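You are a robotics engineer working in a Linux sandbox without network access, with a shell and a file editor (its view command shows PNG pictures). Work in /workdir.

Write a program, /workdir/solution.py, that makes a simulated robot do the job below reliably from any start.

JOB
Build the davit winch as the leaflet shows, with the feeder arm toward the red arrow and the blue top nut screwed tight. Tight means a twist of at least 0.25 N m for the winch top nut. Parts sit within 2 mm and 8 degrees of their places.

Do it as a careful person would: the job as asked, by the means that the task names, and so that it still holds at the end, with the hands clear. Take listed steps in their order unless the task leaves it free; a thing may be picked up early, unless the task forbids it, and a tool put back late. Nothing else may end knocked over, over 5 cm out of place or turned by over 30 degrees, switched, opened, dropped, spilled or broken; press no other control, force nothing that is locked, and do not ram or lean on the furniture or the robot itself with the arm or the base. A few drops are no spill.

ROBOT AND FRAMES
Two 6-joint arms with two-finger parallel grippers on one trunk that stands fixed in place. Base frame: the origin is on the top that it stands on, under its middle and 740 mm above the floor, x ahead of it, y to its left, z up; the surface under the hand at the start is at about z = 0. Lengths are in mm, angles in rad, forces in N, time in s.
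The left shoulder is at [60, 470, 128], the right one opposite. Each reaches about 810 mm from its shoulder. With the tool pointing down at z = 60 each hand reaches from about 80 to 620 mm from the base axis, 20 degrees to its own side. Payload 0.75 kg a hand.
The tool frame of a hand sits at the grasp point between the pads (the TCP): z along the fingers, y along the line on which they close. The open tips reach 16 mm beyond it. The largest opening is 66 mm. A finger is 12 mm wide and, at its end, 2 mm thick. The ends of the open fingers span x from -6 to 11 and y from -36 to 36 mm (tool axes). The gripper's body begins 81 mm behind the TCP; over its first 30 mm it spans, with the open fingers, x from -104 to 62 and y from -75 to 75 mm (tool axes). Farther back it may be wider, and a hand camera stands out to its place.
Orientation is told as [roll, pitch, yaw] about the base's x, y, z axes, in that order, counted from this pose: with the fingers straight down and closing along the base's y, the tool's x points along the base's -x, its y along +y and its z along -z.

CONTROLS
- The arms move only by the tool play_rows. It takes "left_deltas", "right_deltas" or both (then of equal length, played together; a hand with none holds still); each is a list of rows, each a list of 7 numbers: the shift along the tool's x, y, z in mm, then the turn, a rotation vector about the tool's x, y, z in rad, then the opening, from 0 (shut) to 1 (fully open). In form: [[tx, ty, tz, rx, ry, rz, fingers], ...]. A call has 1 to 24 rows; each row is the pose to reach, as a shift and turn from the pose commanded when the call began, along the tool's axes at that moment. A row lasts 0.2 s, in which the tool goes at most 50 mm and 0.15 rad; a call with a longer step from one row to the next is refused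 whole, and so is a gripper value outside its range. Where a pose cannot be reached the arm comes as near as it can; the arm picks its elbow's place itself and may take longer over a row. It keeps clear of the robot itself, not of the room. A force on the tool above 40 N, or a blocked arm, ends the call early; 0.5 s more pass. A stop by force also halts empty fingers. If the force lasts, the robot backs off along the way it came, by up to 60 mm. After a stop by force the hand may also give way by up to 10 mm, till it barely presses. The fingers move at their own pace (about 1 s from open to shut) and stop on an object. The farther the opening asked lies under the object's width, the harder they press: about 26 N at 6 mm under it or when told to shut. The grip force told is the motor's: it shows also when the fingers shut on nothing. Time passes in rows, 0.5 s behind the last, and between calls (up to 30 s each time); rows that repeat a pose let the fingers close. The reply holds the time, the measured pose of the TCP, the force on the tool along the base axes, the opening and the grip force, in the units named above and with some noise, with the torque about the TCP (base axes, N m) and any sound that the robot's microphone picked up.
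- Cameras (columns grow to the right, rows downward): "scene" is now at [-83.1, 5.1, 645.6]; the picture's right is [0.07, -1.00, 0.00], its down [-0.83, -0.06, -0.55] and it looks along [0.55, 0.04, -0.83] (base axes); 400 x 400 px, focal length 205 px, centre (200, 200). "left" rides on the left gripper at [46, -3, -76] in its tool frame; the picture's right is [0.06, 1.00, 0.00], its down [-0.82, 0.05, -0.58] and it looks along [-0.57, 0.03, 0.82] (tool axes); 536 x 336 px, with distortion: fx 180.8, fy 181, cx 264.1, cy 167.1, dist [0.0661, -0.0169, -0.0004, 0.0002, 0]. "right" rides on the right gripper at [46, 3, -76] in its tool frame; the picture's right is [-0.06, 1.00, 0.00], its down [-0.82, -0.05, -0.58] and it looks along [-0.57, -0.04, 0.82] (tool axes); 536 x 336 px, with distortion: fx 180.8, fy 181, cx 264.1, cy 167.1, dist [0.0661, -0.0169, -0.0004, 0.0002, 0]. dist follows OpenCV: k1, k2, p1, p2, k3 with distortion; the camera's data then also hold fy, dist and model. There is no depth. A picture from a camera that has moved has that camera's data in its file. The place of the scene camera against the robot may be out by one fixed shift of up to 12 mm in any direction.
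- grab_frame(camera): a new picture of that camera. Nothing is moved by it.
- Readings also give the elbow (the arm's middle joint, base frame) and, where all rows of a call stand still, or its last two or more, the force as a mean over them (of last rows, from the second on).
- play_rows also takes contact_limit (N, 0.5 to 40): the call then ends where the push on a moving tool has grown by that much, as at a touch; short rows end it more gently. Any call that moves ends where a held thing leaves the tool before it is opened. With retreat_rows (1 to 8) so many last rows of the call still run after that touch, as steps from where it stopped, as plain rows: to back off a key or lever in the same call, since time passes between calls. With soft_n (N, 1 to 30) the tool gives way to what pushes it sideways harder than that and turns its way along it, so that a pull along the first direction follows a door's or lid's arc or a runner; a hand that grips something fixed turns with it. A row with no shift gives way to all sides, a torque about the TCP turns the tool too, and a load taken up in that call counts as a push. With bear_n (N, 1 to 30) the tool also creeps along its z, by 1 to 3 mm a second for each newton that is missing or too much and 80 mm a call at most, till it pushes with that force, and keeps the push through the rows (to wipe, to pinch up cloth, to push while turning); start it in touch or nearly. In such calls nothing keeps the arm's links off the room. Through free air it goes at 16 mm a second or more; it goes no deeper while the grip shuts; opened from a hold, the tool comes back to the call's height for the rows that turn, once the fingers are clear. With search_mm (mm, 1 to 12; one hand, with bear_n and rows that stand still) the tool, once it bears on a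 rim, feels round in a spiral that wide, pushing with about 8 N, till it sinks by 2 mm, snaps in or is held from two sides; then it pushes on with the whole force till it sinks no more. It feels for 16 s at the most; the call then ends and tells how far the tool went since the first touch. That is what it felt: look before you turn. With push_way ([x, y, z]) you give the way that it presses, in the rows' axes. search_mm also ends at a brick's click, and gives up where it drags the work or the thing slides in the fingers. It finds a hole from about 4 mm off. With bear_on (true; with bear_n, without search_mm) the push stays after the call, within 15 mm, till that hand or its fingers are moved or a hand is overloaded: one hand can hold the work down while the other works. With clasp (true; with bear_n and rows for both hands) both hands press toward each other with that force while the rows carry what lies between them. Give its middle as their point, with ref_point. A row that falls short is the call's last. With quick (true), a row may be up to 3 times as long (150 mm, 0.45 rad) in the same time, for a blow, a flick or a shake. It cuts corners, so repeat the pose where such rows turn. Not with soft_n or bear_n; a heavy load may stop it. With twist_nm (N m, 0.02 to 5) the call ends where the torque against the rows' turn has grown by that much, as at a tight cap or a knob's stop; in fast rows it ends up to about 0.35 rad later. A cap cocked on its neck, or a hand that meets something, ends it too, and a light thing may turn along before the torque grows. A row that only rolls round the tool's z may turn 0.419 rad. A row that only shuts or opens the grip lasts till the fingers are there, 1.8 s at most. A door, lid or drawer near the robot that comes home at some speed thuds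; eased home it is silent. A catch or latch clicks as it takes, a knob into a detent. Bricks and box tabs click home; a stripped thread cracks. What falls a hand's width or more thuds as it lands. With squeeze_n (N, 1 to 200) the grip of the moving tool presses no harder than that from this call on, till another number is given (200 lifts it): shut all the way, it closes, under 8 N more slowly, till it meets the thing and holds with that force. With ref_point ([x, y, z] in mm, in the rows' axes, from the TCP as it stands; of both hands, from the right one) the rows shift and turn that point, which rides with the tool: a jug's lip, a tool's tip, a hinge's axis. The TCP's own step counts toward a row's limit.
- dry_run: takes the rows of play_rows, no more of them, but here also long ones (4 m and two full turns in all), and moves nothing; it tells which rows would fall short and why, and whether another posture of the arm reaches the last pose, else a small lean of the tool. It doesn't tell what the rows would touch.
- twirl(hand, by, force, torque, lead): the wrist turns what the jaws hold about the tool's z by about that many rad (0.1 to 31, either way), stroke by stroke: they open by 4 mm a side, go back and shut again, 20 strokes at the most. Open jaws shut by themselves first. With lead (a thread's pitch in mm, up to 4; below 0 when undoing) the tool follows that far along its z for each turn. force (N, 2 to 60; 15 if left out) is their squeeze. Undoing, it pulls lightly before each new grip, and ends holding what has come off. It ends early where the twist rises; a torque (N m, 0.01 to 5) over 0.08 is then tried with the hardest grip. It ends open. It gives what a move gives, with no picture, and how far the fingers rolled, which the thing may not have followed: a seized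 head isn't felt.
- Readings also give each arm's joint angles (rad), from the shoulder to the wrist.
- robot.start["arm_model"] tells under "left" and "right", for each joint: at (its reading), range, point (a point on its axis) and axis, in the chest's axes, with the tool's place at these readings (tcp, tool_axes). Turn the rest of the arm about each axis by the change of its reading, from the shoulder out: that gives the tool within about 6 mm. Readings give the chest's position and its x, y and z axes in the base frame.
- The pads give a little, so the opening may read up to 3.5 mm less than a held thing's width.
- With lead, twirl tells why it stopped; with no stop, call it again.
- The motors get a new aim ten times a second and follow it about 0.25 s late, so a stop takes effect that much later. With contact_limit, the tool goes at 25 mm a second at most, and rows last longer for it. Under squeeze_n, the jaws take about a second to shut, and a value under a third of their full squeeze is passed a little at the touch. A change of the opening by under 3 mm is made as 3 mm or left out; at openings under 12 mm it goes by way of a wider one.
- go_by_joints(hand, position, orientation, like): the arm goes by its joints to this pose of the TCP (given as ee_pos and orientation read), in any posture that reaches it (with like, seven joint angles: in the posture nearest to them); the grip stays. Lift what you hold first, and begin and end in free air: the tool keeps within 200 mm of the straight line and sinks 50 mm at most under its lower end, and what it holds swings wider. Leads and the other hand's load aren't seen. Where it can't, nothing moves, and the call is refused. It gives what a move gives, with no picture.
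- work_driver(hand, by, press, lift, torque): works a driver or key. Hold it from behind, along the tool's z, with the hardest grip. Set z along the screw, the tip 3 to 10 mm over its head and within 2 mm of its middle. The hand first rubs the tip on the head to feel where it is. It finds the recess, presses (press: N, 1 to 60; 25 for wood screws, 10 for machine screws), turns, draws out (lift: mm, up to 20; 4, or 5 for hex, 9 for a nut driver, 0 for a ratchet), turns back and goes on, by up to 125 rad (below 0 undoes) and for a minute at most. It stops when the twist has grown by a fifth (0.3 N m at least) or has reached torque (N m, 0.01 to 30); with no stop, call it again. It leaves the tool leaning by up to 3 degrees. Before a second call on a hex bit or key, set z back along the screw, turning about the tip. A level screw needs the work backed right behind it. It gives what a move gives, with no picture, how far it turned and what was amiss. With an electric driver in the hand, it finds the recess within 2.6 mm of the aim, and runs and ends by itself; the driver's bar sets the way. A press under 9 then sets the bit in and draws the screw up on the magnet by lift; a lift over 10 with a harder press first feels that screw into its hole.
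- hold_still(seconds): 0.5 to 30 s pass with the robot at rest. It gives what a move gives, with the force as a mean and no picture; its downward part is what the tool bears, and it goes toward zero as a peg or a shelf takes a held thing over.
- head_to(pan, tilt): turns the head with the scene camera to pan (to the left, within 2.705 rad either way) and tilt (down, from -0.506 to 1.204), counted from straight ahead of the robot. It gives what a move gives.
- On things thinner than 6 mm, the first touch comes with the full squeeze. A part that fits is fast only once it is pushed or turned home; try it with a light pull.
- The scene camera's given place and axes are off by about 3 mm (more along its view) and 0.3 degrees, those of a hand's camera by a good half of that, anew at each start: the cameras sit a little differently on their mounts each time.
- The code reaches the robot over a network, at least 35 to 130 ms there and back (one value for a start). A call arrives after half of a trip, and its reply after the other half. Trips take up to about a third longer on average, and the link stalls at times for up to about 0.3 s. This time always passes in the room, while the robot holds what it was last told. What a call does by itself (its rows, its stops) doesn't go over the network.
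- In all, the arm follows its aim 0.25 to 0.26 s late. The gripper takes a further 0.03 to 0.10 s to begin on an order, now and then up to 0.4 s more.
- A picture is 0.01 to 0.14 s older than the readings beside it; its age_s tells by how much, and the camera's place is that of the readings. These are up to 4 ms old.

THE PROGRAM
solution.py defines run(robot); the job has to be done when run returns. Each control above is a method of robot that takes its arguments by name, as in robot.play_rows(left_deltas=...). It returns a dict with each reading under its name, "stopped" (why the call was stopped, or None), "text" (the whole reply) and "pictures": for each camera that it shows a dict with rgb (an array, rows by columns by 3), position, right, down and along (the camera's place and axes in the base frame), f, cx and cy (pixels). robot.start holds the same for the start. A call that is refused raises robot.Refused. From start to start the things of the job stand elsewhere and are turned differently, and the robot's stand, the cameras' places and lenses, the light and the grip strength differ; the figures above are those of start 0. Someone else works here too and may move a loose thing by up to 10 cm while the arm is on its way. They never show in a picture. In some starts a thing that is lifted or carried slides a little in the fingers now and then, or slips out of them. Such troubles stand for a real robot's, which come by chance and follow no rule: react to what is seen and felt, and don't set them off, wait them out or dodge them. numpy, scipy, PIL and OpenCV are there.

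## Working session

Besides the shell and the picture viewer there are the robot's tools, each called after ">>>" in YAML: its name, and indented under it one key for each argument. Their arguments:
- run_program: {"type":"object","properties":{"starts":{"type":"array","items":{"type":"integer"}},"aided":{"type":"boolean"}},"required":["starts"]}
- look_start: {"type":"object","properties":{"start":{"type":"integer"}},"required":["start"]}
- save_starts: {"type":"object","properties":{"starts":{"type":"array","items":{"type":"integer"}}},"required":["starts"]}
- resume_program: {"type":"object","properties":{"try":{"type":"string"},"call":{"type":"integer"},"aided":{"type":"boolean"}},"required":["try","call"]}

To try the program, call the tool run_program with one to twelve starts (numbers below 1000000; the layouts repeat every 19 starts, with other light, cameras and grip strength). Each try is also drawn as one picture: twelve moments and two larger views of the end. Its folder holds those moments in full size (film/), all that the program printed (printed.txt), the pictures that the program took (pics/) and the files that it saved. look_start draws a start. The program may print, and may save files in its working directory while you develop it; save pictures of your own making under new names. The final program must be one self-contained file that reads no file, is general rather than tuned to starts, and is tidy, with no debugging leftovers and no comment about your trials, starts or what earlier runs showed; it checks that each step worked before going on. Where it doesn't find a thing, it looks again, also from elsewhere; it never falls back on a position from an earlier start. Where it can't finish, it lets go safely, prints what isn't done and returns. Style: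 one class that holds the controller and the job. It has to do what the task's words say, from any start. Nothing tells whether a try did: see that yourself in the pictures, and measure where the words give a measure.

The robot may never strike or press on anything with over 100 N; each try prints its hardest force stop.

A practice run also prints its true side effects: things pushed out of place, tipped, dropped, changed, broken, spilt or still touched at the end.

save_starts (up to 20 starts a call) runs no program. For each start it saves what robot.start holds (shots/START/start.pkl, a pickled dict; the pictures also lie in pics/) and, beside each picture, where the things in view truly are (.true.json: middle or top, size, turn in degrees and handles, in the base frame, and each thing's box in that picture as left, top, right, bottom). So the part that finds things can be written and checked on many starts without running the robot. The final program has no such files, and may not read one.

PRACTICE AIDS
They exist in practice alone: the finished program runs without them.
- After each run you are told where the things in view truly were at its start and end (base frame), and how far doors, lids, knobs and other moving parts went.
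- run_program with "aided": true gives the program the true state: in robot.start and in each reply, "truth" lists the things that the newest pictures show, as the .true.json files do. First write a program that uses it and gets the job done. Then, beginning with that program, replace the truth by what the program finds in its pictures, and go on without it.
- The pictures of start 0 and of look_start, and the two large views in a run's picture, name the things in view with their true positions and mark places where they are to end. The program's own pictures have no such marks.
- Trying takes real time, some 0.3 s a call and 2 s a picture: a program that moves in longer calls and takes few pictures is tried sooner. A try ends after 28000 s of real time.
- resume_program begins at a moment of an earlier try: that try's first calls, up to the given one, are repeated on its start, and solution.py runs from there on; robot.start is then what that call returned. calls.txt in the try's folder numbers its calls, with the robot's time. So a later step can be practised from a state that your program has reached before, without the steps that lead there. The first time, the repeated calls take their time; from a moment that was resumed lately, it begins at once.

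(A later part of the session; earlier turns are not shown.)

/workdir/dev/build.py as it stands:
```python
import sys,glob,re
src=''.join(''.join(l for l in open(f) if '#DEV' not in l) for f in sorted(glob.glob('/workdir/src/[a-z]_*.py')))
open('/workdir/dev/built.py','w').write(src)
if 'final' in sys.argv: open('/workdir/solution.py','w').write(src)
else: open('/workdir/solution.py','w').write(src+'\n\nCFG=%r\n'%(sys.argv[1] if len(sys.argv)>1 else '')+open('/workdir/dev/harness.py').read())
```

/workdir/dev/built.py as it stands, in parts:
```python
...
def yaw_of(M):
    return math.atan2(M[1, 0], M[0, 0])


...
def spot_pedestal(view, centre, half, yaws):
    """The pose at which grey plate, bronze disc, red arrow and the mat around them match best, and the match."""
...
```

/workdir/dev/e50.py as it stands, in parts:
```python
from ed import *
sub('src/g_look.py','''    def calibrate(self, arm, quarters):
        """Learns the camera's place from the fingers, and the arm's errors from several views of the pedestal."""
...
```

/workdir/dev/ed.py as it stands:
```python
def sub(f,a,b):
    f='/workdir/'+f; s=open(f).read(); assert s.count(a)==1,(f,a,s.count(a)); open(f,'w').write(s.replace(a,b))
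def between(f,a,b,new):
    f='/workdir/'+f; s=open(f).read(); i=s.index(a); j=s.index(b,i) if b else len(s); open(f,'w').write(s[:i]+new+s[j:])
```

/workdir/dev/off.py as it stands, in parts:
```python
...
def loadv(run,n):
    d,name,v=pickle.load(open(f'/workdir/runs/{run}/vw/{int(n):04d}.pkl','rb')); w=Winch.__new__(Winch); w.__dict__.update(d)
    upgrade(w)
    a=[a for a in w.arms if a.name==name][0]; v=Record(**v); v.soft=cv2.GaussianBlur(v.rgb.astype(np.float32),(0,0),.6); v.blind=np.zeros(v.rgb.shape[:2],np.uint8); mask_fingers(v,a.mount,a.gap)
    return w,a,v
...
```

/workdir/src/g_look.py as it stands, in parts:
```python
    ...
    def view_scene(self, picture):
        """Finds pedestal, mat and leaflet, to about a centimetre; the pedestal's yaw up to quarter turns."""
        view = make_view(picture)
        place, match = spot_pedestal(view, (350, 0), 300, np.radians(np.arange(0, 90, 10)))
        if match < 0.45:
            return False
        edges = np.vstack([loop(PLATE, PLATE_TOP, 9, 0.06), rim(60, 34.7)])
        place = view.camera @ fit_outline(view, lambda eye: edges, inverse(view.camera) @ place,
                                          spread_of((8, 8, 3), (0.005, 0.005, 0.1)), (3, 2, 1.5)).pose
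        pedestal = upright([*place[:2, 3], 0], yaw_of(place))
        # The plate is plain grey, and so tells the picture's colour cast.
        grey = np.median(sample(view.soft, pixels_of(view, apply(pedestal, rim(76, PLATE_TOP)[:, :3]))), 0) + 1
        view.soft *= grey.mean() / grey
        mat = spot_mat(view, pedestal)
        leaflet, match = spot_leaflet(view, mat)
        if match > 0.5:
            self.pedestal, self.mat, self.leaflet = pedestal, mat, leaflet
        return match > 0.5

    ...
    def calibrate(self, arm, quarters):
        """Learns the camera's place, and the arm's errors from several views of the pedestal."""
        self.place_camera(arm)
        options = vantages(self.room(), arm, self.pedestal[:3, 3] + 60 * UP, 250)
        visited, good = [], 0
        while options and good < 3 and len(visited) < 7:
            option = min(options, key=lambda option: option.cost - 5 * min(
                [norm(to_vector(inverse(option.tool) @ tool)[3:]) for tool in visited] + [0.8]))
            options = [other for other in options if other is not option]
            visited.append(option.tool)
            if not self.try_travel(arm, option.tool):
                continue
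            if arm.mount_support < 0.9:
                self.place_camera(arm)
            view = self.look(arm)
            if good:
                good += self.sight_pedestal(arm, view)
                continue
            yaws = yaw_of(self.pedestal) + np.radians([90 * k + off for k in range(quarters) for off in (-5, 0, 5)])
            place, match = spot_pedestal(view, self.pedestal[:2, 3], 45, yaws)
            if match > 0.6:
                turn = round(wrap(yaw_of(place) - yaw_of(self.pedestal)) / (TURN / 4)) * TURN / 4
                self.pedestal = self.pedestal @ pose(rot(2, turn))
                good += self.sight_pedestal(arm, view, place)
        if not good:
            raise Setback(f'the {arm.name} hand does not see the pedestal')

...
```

```bash
cd /workdir; cat src/e_plan.py; cat dev/harness.py | head -120
```

```text
from d_find import *  #DEV


# ---------------------------------------------------------------- room for the arms

MAST = (0, 10, 50, 0, 700)
HAND_BODY = np.vstack([block((-27, 0, 27), np.linspace(-75, 75, 11), (-77,)),
                       block((-27, 27), np.linspace(-75, 75, 11), (-100,)),
                       block((-104, -88, -72, -57), (-22, 0, 22), (-85, -130)),
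                       block((-42, 45, 62), (-20, 0, 20), (-81, -110)), block((-35, 35), (-40, 0, 40), (-135, -170))])


def hand_points(gap):
    """Points on the surface of the gripper, in the tool's frame."""
    z = np.array([15.5, 8, 0, -10, -20, -30, -42, -55, -66])
    far, near = np.interp(-z, (-15.5, 55), (-3, -27)), np.interp(-z, (-15.5, 55), (8.5, 30))
    thick = np.interp(-z, (-15.5, 10, 40, 55), (2.5, 8.5, 23, 32))
    finger = np.vstack([np.c_[x, gap / 2 + y, z] for x in (far, (far + near) / 2, near) for y in (0 * z, thick)])
    return np.vstack([finger, finger * (1, -1, 1), HAND_BODY])


def part_points(form):
    return np.vstack([rim(radius, z, (x, 0), 12)[:, :3] for x, radius, low, high in form.bulk for z in (low, high)])


def cylinders_of(bulk, place):
    """Rows of (x, y, radius, bottom, top) for a thing at this place."""
    z = place[2, 3]
    return [(*apply(place, (x, 0, 0))[:2], radius, z + low, z + high) for x, radius, low, high in bulk]


def holder_of(part):
    return cylinders_of([(0, *tier) for tier in part.holder], part.place)


def sunk_depth(holder):
    """How far a part has to be lifted to come free of its holder."""
    return max([max(high, 8) for _, _, high in holder] + [0])


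def bulk_of(part):
    return cylinders_of(part.form.bulk, part.place) + holder_of(part)


def beyond(*gaps):
    gaps = np.stack(np.broadcast_arrays(*gaps), -1)
    return norm(np.maximum(gaps, 0)) + np.minimum(gaps.max(-1), 0)


def from_leaflet(leaflet, points):
    along, across, z = apply(inverse(leaflet), points).T
    off = np.c_[across - LEAFLET.ridge, z - LEAFLET.height]
    slopes = np.where(off[:, :1] < 0, LEAFLET.foot, -LEAFLET.foot) - LEAFLET.ridge
    slopes = np.c_[slopes, np.full(len(z), -LEAFLET.height)]
    off -= np.clip((off * slopes).sum(1) / (slopes ** 2).sum(1), 0, 1)[:, None] * slopes
    return beyond(abs(along) - LEAFLET.length / 2, norm(off) * np.where(off[:, 1] > 0, 1, -1))


def clearance(room, points, floor=True):
    """How near these points come to anything in the room; low things may stand anywhere beside the mat."""
    low, high = points.min(0), points.max(0)
    things = room.cylinders
    reach = things[:, 2:3] + 40
    things = things[((things[:, :2] > low[:2] - reach) & (things[:, :2] < high[:2] + reach)).all(1)
                    & (things[:, 4] > low[2] - 40)]
    x, y, z = apply(inverse(room.pedestal), points).T
    least = min(40.0, beyond(abs(x) - 90, abs(y) - 85, z - PLATE_TOP).min(), low[2] - room.floor if floor else 40.0,
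                from_leaflet(room.leaflet, points).min() - 8)
    inside = (room.mat.half + 26 - abs(apply(inverse(room.mat.place), points)[:, :2])).min(1)
    least = min(least, beyond(inside, points[:, 2] - BESIDE_MAT).min())
    if len(things):
        radial = np.hypot(points[:, :1] - things[:, 0], points[:, 1:2] - things[:, 1]) - things[:, 2]
        least = min(least, beyond(radial, points[:, 2:] - things[:, 4]).min())
    return least


def from_mast(points):
    return (norm(points[:, :2] - MAST[:2]) - MAST[2]).min()


def link_clearance(room, arm, q):
    """How far the surfaces of upper arm and forearm stay from the leaflet and the mast."""
    _, points, axes = forward(arm, q)
    shoulder, elbow, wrist = points[1:4] + arm.errors[FOOT]
    corner = shoulder + arm.upper * math.cos(arm.bend) * (math.sin(q[1]) * heading(q[0]) + math.cos(q[1]) * UP)
    share = np.linspace(0.1, 1, 24)[:, None]
    points = np.vstack([a + share * (b - a) + side * width * axes[1] for side in (-1, 0, 1)
                        for a, b, width in ((shoulder, corner, 50), (elbow, wrist, 30))])
    return min(from_leaflet(room.leaflet, points).min(), from_mast(points)) - 24


def strain(room, arm, tool):
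    """How awkward this pose is for the arm; infinite if it is out of range or the links have no room."""
    q = joints_for(arm, shifted(tool, -arm.errors[FOOT]))
    if q is None or not 0.3 < q[4] < 2.1 or abs(q[3]) > 1.9 or q[2] < 0.25:
        return math.inf
    if (q < arm.limits[:, 0] + 0.12).any() or (q > arm.limits[:, 1] - 0.12).any():
        return math.inf
    spare = link_clearance(room, arm, q)
    if spare < -16:
        return math.inf
    return (8 * max(0.0, 1 - spare / 25) ** 2 + 30 * max(0.0, 0.85 - q[2]) ** 2 + 0.5 * q[3] ** 2 + 0.05 * q[5] ** 2
            + 8 * max(0.0, q[4] - 1.8) ** 2 + 8 * max(0.0, 0.7 - q[4]) ** 2)


def grasp_pose(form, place, hold, tilt):
    """The tool's pose with the pads across the part's axis and the lowest point of the fingers at their level."""
    R = tool_axes(hold.yaw, tilt)
    tcp = (hold.x, 0, 0) - R @ PADS
    tcp[2] = form.level - min((R @ (x, 0, 15.5))[2] for x in (-2, 8.3))
    return place @ pose(R, tcp)


def hold_cost(room, arm, tool, points, rise):
    """The cost of having the hand here and moving it up by rise.

    It grows as the arm is strained, the fingers are short of room, the camera can't see the ground, or much the
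    same hold has failed before.
    """
    cost = strain(room, arm, tool)
    if cost < math.inf:
        cost = max(cost, strain(room, arm, shifted(tool, (rise + 25) * UP)))
    points = apply(tool, points)
    if cost == math.inf or apply(tool, HAND_BODY)[:, 2].min() < MAT + 8:
        return math.inf
    free = clearance(room, np.vstack([points + up * UP for up in (0, 12, 30)]), floor=False)
    if free < 1:
        return math.inf
    tilt = -math.asin(tool[2, 0])
    cost += 6 * sum(norm(to_vector(inverse(hold) @ tool) * (1, 1, 1, 70, 70, 70)) < 20 for hold in room.failed_holds)
    return (cost + 6 * max(0.0, 1 - free / 8) ** 2 + 8 * max(0.0, 1 - from_mast(points) / 35) ** 2
            + 2 * (tilt - 0.2) ** 2 + 30 * max(0.0, tilt - 1.05 + points[:, 2].min() / 300))


def hold_costs(room, arms, form, place, rise, slack, holds=None):
    """The cost of each way to hold a part at this place, by arm, tilt and hold; the fingers are to open by slack."""
    costs = []
    for hold in holds or form.holds:
        points = np.vstack([hand_points(hold.width), hand_points(min(66, hold.width + slack))[:-len(HAND_BODY)]])
        costs.append([[hold_cost(room, arm, grasp_pose(form, place, hold, tilt), points, rise) for tilt in form.tilts]
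                      for arm in arms])
    return np.moveaxis(costs, 0, -1)


def setting_down(form, costs, goal, gates):
    """The ways to end a leg at the goal, with the part turned as far as it looks the same.

    Their costs go by arm, tilt, hold and ending, their goals by hold and ending.
    """
    yaws = np.array([hold.yaw for hold in form.holds])
    turns = yaws - yaws[:, None]
    alike = abs(wrap(turns, form.period)) < 1e-6 if form.period else np.full(turns.shape, True)
    return Record(costs=np.where(alike, costs[..., None, :], math.inf), gates=gates, rights=False,
                  goals=[[goal @ pose(rot(2, turn)) for turn in row] for row in turns])


def standing_up(room, arms, form, places, gates):
    """The ways to end a leg with a fallen part upright at one of these places, turned as it suits the hand."""
    goals = [place @ pose(rot(2, turn)) for place in places for turn in np.arange(0, TURN, TURN / 18)]
    costs = np.full((len(arms), len(form.tilts), len(form.holds), len(goals)), math.inf)
    for i, hold in enumerate(form.holds[:form.ends]):
        for j, goal in enumerate(goals):
            rise = max([goal[2, 3], *gates]) - goal[2, 3]
            costs[..., i, j] = hold_costs(room, arms, form, goal @ inverse(hold.stands), rise, 8, [hold])[..., 0]
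    return Record(costs=costs, gates=gates, rights=True, goals=[goals] * len(form.holds))


def best_leg(form, arms, from_costs, endings):
    """The cheapest way to take a part at one place and to end in one of the given ways."""
    costs = from_costs[..., None] + endings.costs
    a, t, i, j = np.unravel_index(costs.argmin(), costs.shape)
    return Record(cost=costs[a, t, i, j], form=form, arm=arms[a], tilt=form.tilts[t], hold=form.holds[i],
                  goal=endings.goals[i][j], gates=endings.gates, rights=endings.rights)


def vantages(room, arm, target, distance):
    """Poses of the tool from which its camera has the target well in view, the best first."""
    found, points = [], hand_points(66)
    natural = math.atan2(*(target - arm.shoulder)[1::-1])
    for swing, slope, _ in np.radians(block((-60, -40, -20, 0, 20, 40, 60), (40, 50, 60, 70, 80), (0,))):
        R = tool_axes(natural + swing, math.radians(82) - slope)
        eye = target + distance * (math.sin(slope) * UP - math.cos(slope) * heading(natural + swing))
        tool = pose(R, eye - R @ arm.mount[:3, 3])
        cost = strain(room, arm, tool) + 6 * (slope - 1.2) ** 2
        if cost < 6 and clearance(room, apply(tool, points)) > 19:
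            found.append(Record(cost=cost, tool=tool))
    return sorted(found, key=lambda vantage: vantage.cost)


def route(room, arm, start, goal, points):
    """Joint angles along a free way between two poses of the tool, or None.

    If need be the tool rises at either end, and the waist or the wrist turns before or after the other joints.
    """
    def sweep(a, b):
        count = int(abs(b - a) @ (600, 600, 450, 150, 200, 80) / 25) + 1
        return a + np.arange(1, count + 1)[:, None] / count * (b - a)

    def free(qs, margin):
        return all(clearance(room, apply(shifted(forward(arm, q)[0], arm.errors[FOOT]), points)) > margin
                   and link_clearance(room, arm, q) > spare for q in qs)

    def column(end):
        steps = [within_reach(arm, end)]
        margin = min(6.0, clearance(room, apply(end, points)) - 1.5)
        for rise in range(30, 301, 30):
            higher = within_reach(arm, shifted(end, rise * UP))
            if higher is None or not 0.2 < higher[4] < 2.15 or not free([higher], margin):
                break
            steps.append(higher)
        return steps

    ends = [within_reach(arm, end) for end in (start, goal)]
    if ends[0] is None or ends[1] is None:
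        return None
    spare = min(10.0, *[link_clearance(room, arm, q) - 2 for q in ends])
    ups, downs = column(start), column(goal)
    pairs = sorted(np.ndindex(len(ups), len(downs)), key=lambda p: (sum(p), abs(p[0] - p[1])))
    joint = np.arange(6)
    direct, detours = [joint < 0], [joint == 0, joint != 0, joint == 5, joint != 5]
    for margin, ways in ((18, direct), (9, direct), (14, detours), (3, direct + detours)):
        roomy = [[free([q], margin) for q in steps] for steps in (ups, downs)]
        for i, j, first in ((i, j, first) for i, j in pairs if roomy[0][i] and roomy[1][j] for first in ways):
            corner = np.where(first, downs[j], ups[i])
            across = np.vstack([sweep(ups[i], corner), sweep(corner, downs[j])])
            if free(across[::3], margin) and free(across, margin):
                return np.array(ups[:i + 1] + list(across) + downs[:j][::-1])
    return None
import sys,pickle,time,os,traceback,copy
np.set_printoptions(precision=2,suppress=True,linewidth=200)
OPT=eval('dict(%s)'%CFG)
class Proxy:
    press=told=0
    def __init__(s,r,n=0): s.r=r; s.start=r.start; s.Refused=r.Refused; s.n=n; s.t=0; s.view=None
    def __getattr__(s,k):
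        def f(**kw):
            if s.n>OPT.get('calls',1600): raise RuntimeError('call budget')
            try: rep=getattr(s.r,k)(**kw)
            except s.Refused as e: log('REFUSED',k,str(e)[:300]); raise
            s.press=max(s.press,float(str(rep.get('hardest press of base, trunk or arm so far','0')).split()[0]))
            if s.press>s.told: s.told=s.press; log('PRESS',s.press)
            for a in rep:
                if 'sound' in a or 'heard' in a or 'micro' in a: log('SOUND',a,rep[a])
            s.n+=1; s.t=rep.get('t',s.t)
            o={a:b for a,b in kw.items() if 'deltas' not in a and a!='camera'}
            if k=='go_by_joints': log('   regain',kw['hand'],np.round(np.array(rep[kw['hand']+'_ee_pos'])-kw['position'],1),rep['stopped'] or '')
            elif k!='grab_frame' and (o or rep.get('stopped') or 'short' in rep['text'] or 'note' in rep['text'].lower()):
                keys=[a for a in rep if a not in('stopped','text','pictures')]
                log('   CALL',k,{a:(np.round(b,2).tolist() if isinstance(b,list) else b) for a,b in o.items()},'| stopped:',rep.get('stopped'),'|',' '.join(l for l in rep['text'].split('\n') if not any(l.startswith(a+':') for a in keys)))
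            return rep
        return f
P=None
FALLEN={k:f for k,f in STRAYS if f.standing}
def upgrade(w):
    for a in w.arms:
        if len(a.errors)<26: a.errors=np.r_[a.errors,0,0,0]; a.doubt=np.pad(a.doubt,(0,3)); a.doubt[20:]=0; a.doubt[:,20:]=0
    for p in w.loose+w.fitted: p.form=(FALLEN if getattr(p.form,'standing',None) else ASKEW if getattr(p.form,'askew',0) else BARE if SHAPES[p.kind].holder and not p.form.holder else SHAPES)[p.kind]
    w.letdowns=[]; w.failed_holds=[]
BARE={k:f for k,f in STRAYS if not f.askew and not f.standing}
ASKEW={k:f for k,f in STRAYS if f.askew}
def log(*a):
    with open('log.txt','a') as f: print('%4d %4.0f'%(P.n,P.t),*a,file=f)
    if a[0].startswith(('END','FAIL')): print(P.n,P.t,*a)
_fit=fit_outline
def fit_outline(view,outline,*a,**k):
    r=_fit(view,outline,*a,**k)
    if hasattr(view,'marks'): view.marks.append((r.pose,outline(inverse(r.pose)[:3,3]),r.support,view.blind.copy(),r.count))
    return r
_observe=observe
def observe(arm,view,outline,place,spread,*a,**k):
    r=_observe(arm,view,outline,place,spread,*a,**k); observe.last=r; observe.support=view.marks[-1][2] if getattr(view,'marks',None) else 0
    return r
def flush():
    v=P.view; P.view=None
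    if v is None or not OPT.get('draw',1): return
    sc=3; im=cv2.resize(v.rgb,None,fx=sc,fy=sc,interpolation=cv2.INTER_CUBIC); im=(255*(im/255.)**.7).astype(np.uint8)
    for i,(M,e,sup,v.blind,_) in enumerate(v.marks):
        if len(v.marks)>8 and sup<.5: continue
        Q=apply(M,e[:,:3]); uv=project(v,Q); ok=(Q[:,2]>15)&in_sight(v,uv)
        for u in uv[ok]: cv2.circle(im,tuple(np.round(((u+.5)*sc-.5)*4).astype(int).tolist()),3,[(0,255,255),(255,0,255),(255,255,0),(0,255,0)][i%4],-1,cv2.LINE_AA,2)
    os.makedirs('ov',exist_ok=True); cv2.imwrite('ov/%04d.jpg'%v.n,im[::-1,::-1,::-1],[1,88])
def lean_of(M): return math.acos(min(1.0, max(-1.0, M[2, 2])))
def deg(a): return np.round(np.degrees(a),1)
class Dev(Winch):
    def snap(s,name):
        d={k:v for k,v in s.__dict__.items() if k not in('robot',)}; d['reply']={k:v for k,v in s.reply.items() if k!='pictures'}
        os.makedirs('st',exist_ok=True); pickle.dump((P.n,d),open('st/%s.pkl'%name,'wb')); log('SNAP',name)
    def look(s,arm):
        flush(); v=super().look(arm); v.marks=[]; v.n=P.n; P.view=v
        if OPT.get('keep',1):
            os.makedirs('vw',exist_ok=True); d={k:x for k,x in s.__dict__.items() if k not in('robot','reply')}
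            pickle.dump((d,arm.name,{k:x for k,x in v.__dict__.items() if k not in('soft','blind')}),open('vw/%04d.pkl'%P.n,'wb'))
        return v
    ped=''
    def sight_pedestal(s,arm,view,first=None):
        a=s.tool(arm); ok=super().sight_pedestal(arm,view,first); r=observe.last
        s.ped='ped %s'%('%.2f/%d odd %.1f d %s'%(r.support,r.count,r.oddness,(s.tool(arm)-a)[:3,3].round(1)) if r else 'none %.2f'%observe.support)
        if not arm.held and s.floor!=MAT: log('  ',arm.name,s.ped)
        return ok
    def settle(s,arm,view,part,fit):
        a=part.place; t=s.tool(arm); super().settle(arm,view,part,fit)
        log('   part %.2f/%d odd %.1f'%(fit.support,fit.count,fit.oddness),'at',part.place[:2,3].round(1),deg(yaw_of(part.place)),('z %.1f lean %s'%(part.place[2,3],deg(part.place[:2,2])) if part.form.askew else ''),'moved',(part.place-a)[:2,3].round(1),'arm',(s.tool(arm)-t)[:3,3].round(1),'|',s.ped)
    def nudge(s,arm,goal,point,*a,**k):
        r=super().nudge(arm,goal,point,*a,**k); t=s.tool(arm)
        if not s.quiet: log('   nudge z %.1f miss'%apply(goal,point)[2],(apply(t,point)-apply(goal,point)).round(1),deg(to_vector(t@inverse(goal))[3:]))
        return r
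    def straight(s,arm,goal,*a,**k):
        r=super().straight(arm,goal,*a,**k); t=s.tool(arm)
        log('   straight z %.1f miss'%goal[2,3],(t-goal)[:3,3].round(1),deg(to_vector(t@inverse(goal))[3:]),'F',s.reply[arm.name+'_force']); return r
    def travel(s,arm,goal,*a,**k):
        r=super().travel(arm,goal,*a,**k); log('   travel',arm.name,goal[:3,3].round(),'miss',(s.tool(arm)-goal)[:3,3].round(1)); return r
    def set_gap(s,arm,gap,**k):
        super().set_gap(arm,gap,**k); log('   gap',round(gap,1),'->',arm.gap,s.reply[arm.name+'_grasp_force'])
    def watch(s,arm,*a,**k):
        g=arm.grip; s.ped=''
        try: return super().watch(arm,*a,**k)
        finally:
            M=inverse(getattr(s,'goal',s.pedestal))@s.tool(arm)@arm.grip
            log('   watch',['%.2f/%d'%(m[2],m[4]) for m in P.view.marks[:-1]] if P.view else '','dgrip',(arm.grip-g)[:3,3].round(1),deg(to_vector(arm.grip@inverse(g))[3:]),'off',M[:3,3].round(1),deg(to_vector(M)[3:]),'|',s.ped)
    def feel(s,arm,*a,**k):
        t=s.tool(arm); r=super().feel(arm,*a,**k); log('   FELT',(s.tool(arm)-t)[:3,3].round(1),'level %.1f'%s.level(arm),'F',s.reply[arm.name+'_force']); return r
    def follow(s,arm,path,pace=1.0,learn=True,**k):
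        q0,c0,l0=arm.q,joints_for(arm,arm.command),arm.lags.copy(); r=super().follow(arm,path,pace,learn,**k)
        with open('lags.pkl','ab') as f: pickle.dump(dict(n=P.n,arm=arm.name,q0=q0,c0=c0,q=arm.q,c=joints_for(arm,arm.command),path=np.array(path),lags=l0,ok=r,learn=learn,held=arm.held and arm.held.kind,F=s.reply[arm.name+'_force']),f)
        return r
    def lower(s,arm,goal,level,*a,**k):
        s.quiet=1
        try: super().lower(arm,goal,level,*a,**k)
        finally: s.quiet=0
        M=inverse(goal)@s.tool(arm)@arm.grip
        log('   lower %.1f -> %.1f'%(level,s.level(arm)),M[:2,3].round(1),deg(to_vector(M)[3:]),'F',np.round(s.reply[arm.name+'_force']))
    quiet=0
    def next_leg(s,step):
        t=time.time(); l=super().next_leg(step); part=l.part; s.goal=l.goal
        k=link_clearance(s.room(),l.arm,joints_for(l.arm,shifted(grasp_pose(part.form,part.place,l.hold,l.tilt),-l.arm.errors[FOOT])))
        log('PLAN',part.kind+(' FALLEN rights=%s'%l.rights if part.form.standing else ''),l.arm.name,'cost %.1f link %.0f tilt'%(l.cost,k),deg(l.tilt),'yaw',deg(wrap(yaw_of(part.place)+l.hold.yaw)),deg(wrap(yaw_of(l.goal)+l.hold.yaw)),'from',part.place[:2,3].round(),'to',l.goal[:3,3].round(),'%.1fs'%(time.time()-t)); return l
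    def pass_gate(s,arm,goal,gate,*a):
        r=super().pass_gate(arm,goal,gate,*a)
        if not r: log('RETRY gate',gate)
        return r
    def sink(s,arm,goal,level):
        r=super().sink(arm,goal,level)
        if not r: log('RETRY sink',level)
        return r
    def press_home(s,arm,goal,*a):
        r=super().press_home(arm,goal,*a)
        if not r: log('RETRY home')
        return r
```

```bash
cd /workdir/dev; cat > z32.py <<'E'
from off import *
import os
casts=[(0,0,0),(-.07,0,.05),(.08,0,-.06),(0,.05,0),(0,-.06,0)]
for run in sorted(os.listdir('/workdir/runs')):
    if run[:3] not in ('019','020','021','030'): continue
    fs=sorted(os.listdir(f'/workdir/runs/{run}/vw'))
    for k,q in ((0,4),(3,1)):
        try: w,a,v=loadv(run,fs[k][:4])
        except Exception as e: print(run,e); continue
        t=''; soft=v.soft
        for c in casts:
            v.soft=np.clip(soft*np.exp(c),0,255).astype(np.float32)
            yaws=yaw_of(w.pedestal)+np.radians([90*k+o for k in range(q) for o in (-5,0,5)])
            M,m=spot_pedestal(v,w.pedestal[:2,3],45,yaws)
            t+=' | %.2f %4.0f'%(m,np.degrees(yaw_of(M)))
        print(run,a.name[0],t,flush=True)
E
python3 z32.py
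```

```text
019_start0 l  | 0.84   46 | 0.63   46 | 0.90   46 | 0.72   46 | 0.90   46
019_start0 r  | 0.75   46 | 0.60   46 | 0.76   46 | 0.68   46 | 0.76   46
019_start1 l  | 0.92   45 | 0.90   45 | 0.80   45 | 0.91   45 | 0.92   45
019_start1 r  | 0.81   50 | 0.78   50 | 0.71   45 | 0.81   50 | 0.81   45
019_start11 l  | 0.86   40 | 0.69   40 | 0.88   45 | 0.74   40 | 0.88   40
019_start11 l  | 0.89   45 | 0.72   45 | 0.91   45 | 0.77   45 | 0.91   45
019_start14 l  | 0.91   45 | 0.79   45 | 0.87   45 | 0.88   45 | 0.91   45
019_start14 r  | 0.82   40 | 0.74   40 | 0.77   40 | 0.79   40 | 0.82   40
019_start2 l  | 0.90   45 | 0.77   45 | 0.92   45 | 0.85   45 | 0.91   45
019_start2 r  | 0.83   45 | 0.67   45 | 0.85   45 | 0.72   45 | 0.84   45
019_start3 l  | 0.89   45 | 0.72   45 | 0.91   45 | 0.77   45 | 0.91   45
019_start3 r  | 0.80   45 | 0.64   45 | 0.85   45 | 0.68   45 | 0.84   45
019_start4 l  | 0.92   45 | 0.80   45 | 0.89   45 | 0.90   45 | 0.91   45
019_start4 r  | 0.80   45 | 0.87   40 | 0.49   45 | 0.85   45 | 0.68   45
019_start5 l  | 0.91   50 | 0.88   45 | 0.81   50 | 0.91   45 | 0.91   50
019_start5 r  | 0.88   45 | 0.79   45 | 0.85   45 | 0.86   45 | 0.89   45
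019_start6 l  | 0.89   45 | 0.66   45 | 0.91   45 | 0.77   45 | 0.91   45
019_start6 r  | 0.77   40 | 0.71   40 | 0.72   45 | 0.76   40 | 0.78   40
019_start8 l  | 0.91   50 | 0.90   50 | 0.76   50 | 0.91   50 | 0.90   50
019_start8 r  | 0.81   40 | 0.79   40 | 0.71   40 | 0.80   40 | 0.81   40
020_start13 l  | 0.90   50 | 0.77   45 | 0.88   50 | 0.85   50 | 0.90   50
020_start13 r  | 0.84   45 | 0.70   45 | 0.84   45 | 0.80   45 | 0.85   45
020_start15 l  | 0.86   45 | 0.68   40 | 0.91   45 | 0.74   40 | 0.90   45
020_start15 r  | 0.76   45 | 0.62   45 | 0.83   45 | 0.65   45 | 0.83   45
020_start16 l  | 0.89   45 | 0.72   45 | 0.91   45 | 0.82   45 | 0.91   45
020_start16 l  | 0.90   45 | 0.73   45 | 0.90   45 | 0.83   45 | 0.91   45
020_start20 l  | 0.90   45 | 0.75   45 | 0.91   45 | 0.82   45 | 0.91   45
020_start20 r  | 0.75   50 | 0.60   50 | 0.81   50 | 0.64   50 | 0.80   50
020_start22 l  | 0.91   45 | 0.76   45 | 0.90   45 | 0.86   45 | 0.91   45
020_start22 r  | 0.80   45 | 0.64   45 | 0.85   45 | 0.68   45 | 0.85   45
020_start25 l  | 0.92   45 | 0.84   45 | 0.84   45 | 0.90   45 | 0.92   45
020_start25 r  | 0.78   40 | 0.68   40 | 0.74   40 | 0.74   40 | 0.79   40
020_start7 l  | 0.92   45 | 0.79   45 | 0.90   45 | 0.88   45 | 0.92   45
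020_start7 r  | 0.87   40 | 0.76   40 | 0.83   40 | 0.83   40 | 0.87   40
020_start9 l  | 0.90   45 | 0.82   45 | 0.84   45 | 0.88   45 | 0.91   45
020_start9 r  | 0.86   40 | 0.76   40 | 0.81   40 | 0.83   40 | 0.87   40
021_start21 l  | 0.77   45 | 0.58   45 | 0.91   45 | 0.66   45 | 0.85   45
021_start21 r  | 0.82   45 | 0.68   45 | 0.83   45 | 0.74   45 | 0.83   45
021_start23 l  | 0.92   46 | 0.73   46 | 0.91   46 | 0.84   46 | 0.92   46
021_start23 r  | 0.84   41 | 0.64   41 | 0.85   41 | 0.74   41 | 0.85   41
021_start24 l  | 0.91   45 | 0.85   45 | 0.84   45 | 0.91   45 | 0.90   45
021_start24 r  | 0.87   45 | 0.86   45 | 0.77   45 | 0.87   45 | 0.87   45
021_start26 l  | 0.92   45 | 0.78   45 | 0.89   45 | 0.86   45 | 0.92   45
021_start26 r  | 0.83   40 | 0.71   40 | 0.80   40 | 0.78   40 | 0.84   40
021_start27 l  | 0.91   50 | 0.90   50 | 0.74   50 | 0.91   50 | 0.90   50
021_start27 r  | 0.79   40 | 0.77   40 | 0.69   40 | 0.78   40 | 0.80   40
021_start28 l  | 0.90   45 | 0.70   45 | 0.91   45 | 0.81   45 | 0.91   45
021_start28 r  | 0.86   40 | 0.66   40 | 0.88   40 | 0.76   40 | 0.88   40
021_start30 l  | 0.81   45 | 0.65   45 | 0.89   45 | 0.71   45 | 0.88   45
021_start30 r  | 0.80   40 | 0.61   40 | 0.85   40 | 0.68   40 | 0.85   40
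021_start38 l  | 0.91   45 | 0.77   45 | 0.89   50 | 0.87   45 | 0.91   45
021_start38 r  | 0.78   45 | 0.70   45 | 0.75   45 | 0.77   45 | 0.79   45
021_start44 l  | 0.92   45 | 0.81   45 | 0.87   45 | 0.89   45 | 0.92   45
021_start44 r  | 0.79   45 | 0.78   40 | 0.67   45 | 0.78   40 | 0.79   45
030_start100 l  | 0.91   45 | 0.92   45 | 0.74   50 | 0.91   45 | 0.90   45
030_start100 r  | 0.89   45 | 0.87   45 | 0.78   45 | 0.88   45 | 0.89   45
030_start102 l  | 0.91   45 | 0.72   45 | 0.91   45 | 0.83   45 | 0.91   45
030_start102 r  | 0.84   40 | 0.64   40 | 0.86   40 | 0.72   40 | 0.86   40
030_start103 l  | 0.81   50 | 0.65   45 | 0.90   50 | 0.70   45 | 0.89   50
030_start103 r  | 0.74   40 | 0.61   40 | 0.82   40 | 0.64   40 | 0.81   40
030_start104 l  | 0.91   45 | 0.80   45 | 0.89   45 | 0.89   45 | 0.91   45
030_start104 r  | 0.86   40 | 0.80   40 | 0.81   40 | 0.86   40 | 0.86   40
030_start108 l  | 0.81   50 | 0.65   45 | 0.91   50 | 0.70   45 | 0.90   50
030_start108 r  | 0.85   45 | 0.77   45 | 0.81   45 | 0.84   45 | 0.86   45
030_start109 l  | 0.92   45 | 0.83   45 | 0.87   45 | 0.90   45 | 0.92   45
030_start109 r  | 0.84   40 | 0.74   40 | 0.80   40 | 0.82   40 | 0.85   40
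030_start110 l  | 0.89   45 | 0.71   45 | 0.90   45 | 0.81   45 | 0.90   45
030_start110 r  | 0.79   45 | 0.63   45 | 0.82   45 | 0.67   45 | 0.81   45
030_start111 l  | 0.89   45 | 0.82   40 | 0.86   45 | 0.88   45 | 0.90   45
030_start111 l  | 0.91   45 | 0.84   45 | 0.86   45 | 0.90   45 | 0.91   45
```

```bash
cd /workdir/dev; python3 - <<'E'
from ed import *
sub('src/g_look.py','            if match > 0.6:\n                turn','            if match > 0.5:\n                turn')
E
python3 build.py final; cp ../solution.py final_040.py; rm -rf ../src_040; cp -r ../src ../src_040; awk 'length>120' ../solution.py; python3 p2.py 0 2>&1 | tail -22; head -30 ../solution.py
```

```text
Traceback (most recent call last):
  File "/workdir/dev/p2.py", line 4, in <module>
    from t4 import TRUE
  File "/workdir/dev/t4.py", line 2, in <module>
    views=pickle.load(open("/tmp/views.pkl","rb")) if "p1" not in sys.argv[0] else []
                      ~~~~^^^^^^^^^^^^^^^^^^^^^^^
FileNotFoundError: [Errno 2] No such file or directory: '/tmp/views.pkl'
"""Builds the davit winch from the kit on the mat, in the order of the leaflet.

The arms' readings are several millimetres and degrees off, so everything is located by fitting
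the known outlines of the pedestal and the parts to the pictures of the hand cameras.
Lengths are in mm, angles in rad; poses are 4 x 4 matrices.
"""
import math
from types import SimpleNamespace as Record

import cv2
import numpy as np
from scipy.spatial.transform import Rotation

TURN = 2 * math.pi
UP = np.array([0.0, 0.0, 1.0])
POINTING_DOWN = np.diag([-1.0, 1.0, -1.0])


# ---------------------------------------------------------------- poses

def rot(axis, angle):
    """Rotation matrix about the x (0), y (1) or z (2) axis."""
    c, s = math.cos(angle), math.sin(angle)
    i, j = (axis + 1) % 3, (axis + 2) % 3
    R = np.eye(3)
    R[i, i], R[i, j], R[j, i], R[j, j] = c, -s, s, c
    return R


def pose(R=None, p=(0, 0, 0)):
```

```bash
cd /workdir/dev; cat p2.py; head -12 t4.py; sed -i 's/if "p1" not in sys.argv\[0\] else \[\]/if "t4" in sys.argv[0] else []/' t4.py; python3 p2.py 0 2>&1 | tail -24; cd ..; python3 -c "import solution; print('ok')"; rm -rf __pycache__
```

```text
from off import *
from built import *
import built
from t4 import TRUE
class R: Refused=KeyError
class Stub(Winch):
    def regain(s,arm): pass
    def play(s,arm,poses,**k): arm.command=poses[-1]; return True
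    def follow(s,arm,path,pace=1.,learn=True,**k):
        room=s.room(arm.held)
        for q in path: s.minlink=min(s.minlink,link_clearance(room,arm,q))
        s.dist+=np.abs(np.diff(np.vstack([arm.q,path]),axis=0)).max(1).sum()
        arm.q=np.array(path[-1]); arm.command=arm.read=forward(arm,arm.q)[0]; return True
    def nudge(s,arm,goal,point,learn=True): return s.straight(arm,goal)
    def set_gap(s,arm,gap): arm.opening=gap; arm.gap=gap or s.width-1.5
    def look(s,arm): return None
    def sight_pedestal(s,*a): return True
    def spot_again(s,*a): return True
    def follow_part(s,*a): pass
    def watch(s,*a,**k): pass
    def seen_at(s,*a): return True
    def lower(s,arm,goal,level,guided=True):
        s.body=min(s.body,(clearance(s.room(arm.held),apply(s.carrying(arm,goal,max(level,goal[2,3])),HAND_BODY)),arm.held.kind)); super().lower(arm,goal,max(level,goal[2,3]),guided)
    body=(99,'')
    def travel(s,arm,goal):
        t=time.time(); super().travel(arm,goal); s.slow=max(s.slow,time.time()-t)
    def next_leg(s,step):
        l=super().next_leg(step); part=l.part; s.width=l.hold.width; k=link_clearance(s.room(),l.arm,joints_for(l.arm,shifted(grasp_pose(part.form,part.place,l.hold,l.tilt),-l.arm.errors[FOOT])))
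        s.txt.append('%s%s:%s%.0f/%.1f'%(('UP ' if l.rights else '')+('' if l.gates else 'RELAY '),part.kind[:5],l.arm.name[0],np.degrees(l.tilt),l.cost)+('(%.0f)'%k if k<20 else '')); return l
    def survey(s,*a,**k): pass
    def recover(s,leg): s.failed=(leg,leg.part); raise Setback('stub')
def mk(n,rng=None):
    r=R(); r.start=pickle.load(open(f'/workdir/shots/{n}/start.pkl','rb')); w=Stub(r)
    v=make_view(r.start['pictures']['scene']); M,m=spot_pedestal(v,(350,0),300,np.radians([45])); w.mat=spot_mat(v,M); L,_=spot_leaflet(v,w.mat)
    off=np.r_[rng.uniform(-10,10,2),0] if rng else np.zeros(3)
    w.leaflet=shifted(L,PED[:3,3]-M[:3,3]+off); w.mat.place=shifted(w.mat.place,PED[:3,3]-M[:3,3]+off); w.pedestal=shifted(PED,off); w.floor=MAT
    for a in w.arms: a.errors[FOOT]=off
    for k,x,y in TRUE:
        f=SHAPES[k]; w.loose.append(Record(kind=k,form=f,holder=f.holder,place=upright(np.array([x,y,f.rests])+off,math.pi/4)))
    w.txt=[]; w.minlink=99; w.dist=0; w.slow=0
    return w
if __name__=='__main__':
  for n in map(int,sys.argv[1:]):
    t=time.time(); w=mk(n,np.random.default_rng(n))
    for a in w.arms: w.park(a)
    try:
        for st in STEPS: w.fit(st)
        a,y,k=w.plan_strokes(159); w.use(a); w.travel(a,w.over_nut(y,184)); w.txt.append('stroke %s %.1f'%(a.name,k)); w.leave()
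    except Setback as e: w.txt.append('FAIL %s'%e)
    print(n,w.body,w.leaflet[:2,3].round(),'link %.0f dist %.0f slow %.1f t %.0f'%(w.minlink,w.dist,w.slow,time.time()-t),' '.join(w.txt),flush=True)
from off import *
views=pickle.load(open("/tmp/views.pkl","rb")) if "p1" not in sys.argv[0] else []
for v in views: v.soft=cv2.GaussianBlur(v.rgb.astype(np.float32),(0,0),.6)
TRUE=[('pawl',209.4,-251.4),('pawl',166.7,-209),('small gear',251.5,-209.3),('small gear',208.7,-166.6),('large gear',297.5,-163),('large gear',254.8,-120.4),('axle',340.2,-120.5),('axle',297.3,-77.7),
('thrust ring',233,-28),('bearing',177,-85),('bearing',123.4,-31.6),('spacer',123.6,-138.5),('spindle',181.7,30.2),('drum',453,241),('black jaw',544.7,106.7),('grey jaw',619.6,180.8),('feeder arm',580,290.6),('top nut',679.2,240.8)]
if __name__=='__main__':
  for k,f in SHAPES.items():
    f.colour=np.array([[0,0,0],[9,9,9.]]); R=[]
    for n,x,y in TRUE:
        if n!=k: continue
        for v in views:
            c=apply(inverse(v.camera),np.array([x,y,f.rests+f.face[0]]))
0 (np.float64(6.27302374814991), 'axle') [195. 258.] link 7 dist 86 slow 0.1 t 21 pawl:r36/5.7 RELAY pawl:r10/9.6 pawl:r36/4.6 axle:l20/0.9 axle:r20/0.9 large:l28/0.8 large:r28/0.7 small:l36/7.2(11) small:r20/3.8 thrus:l20/0.7 beari:l20/1.9 space:r28/4.3 beari:r28/3.2 drum:l10/0.0 black:l28/1.0 grey :l28/2.2(15) feede:l10/3.9 spind:l20/3.5 top n:l36/8.7(7) stroke left 4.4
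ok
```

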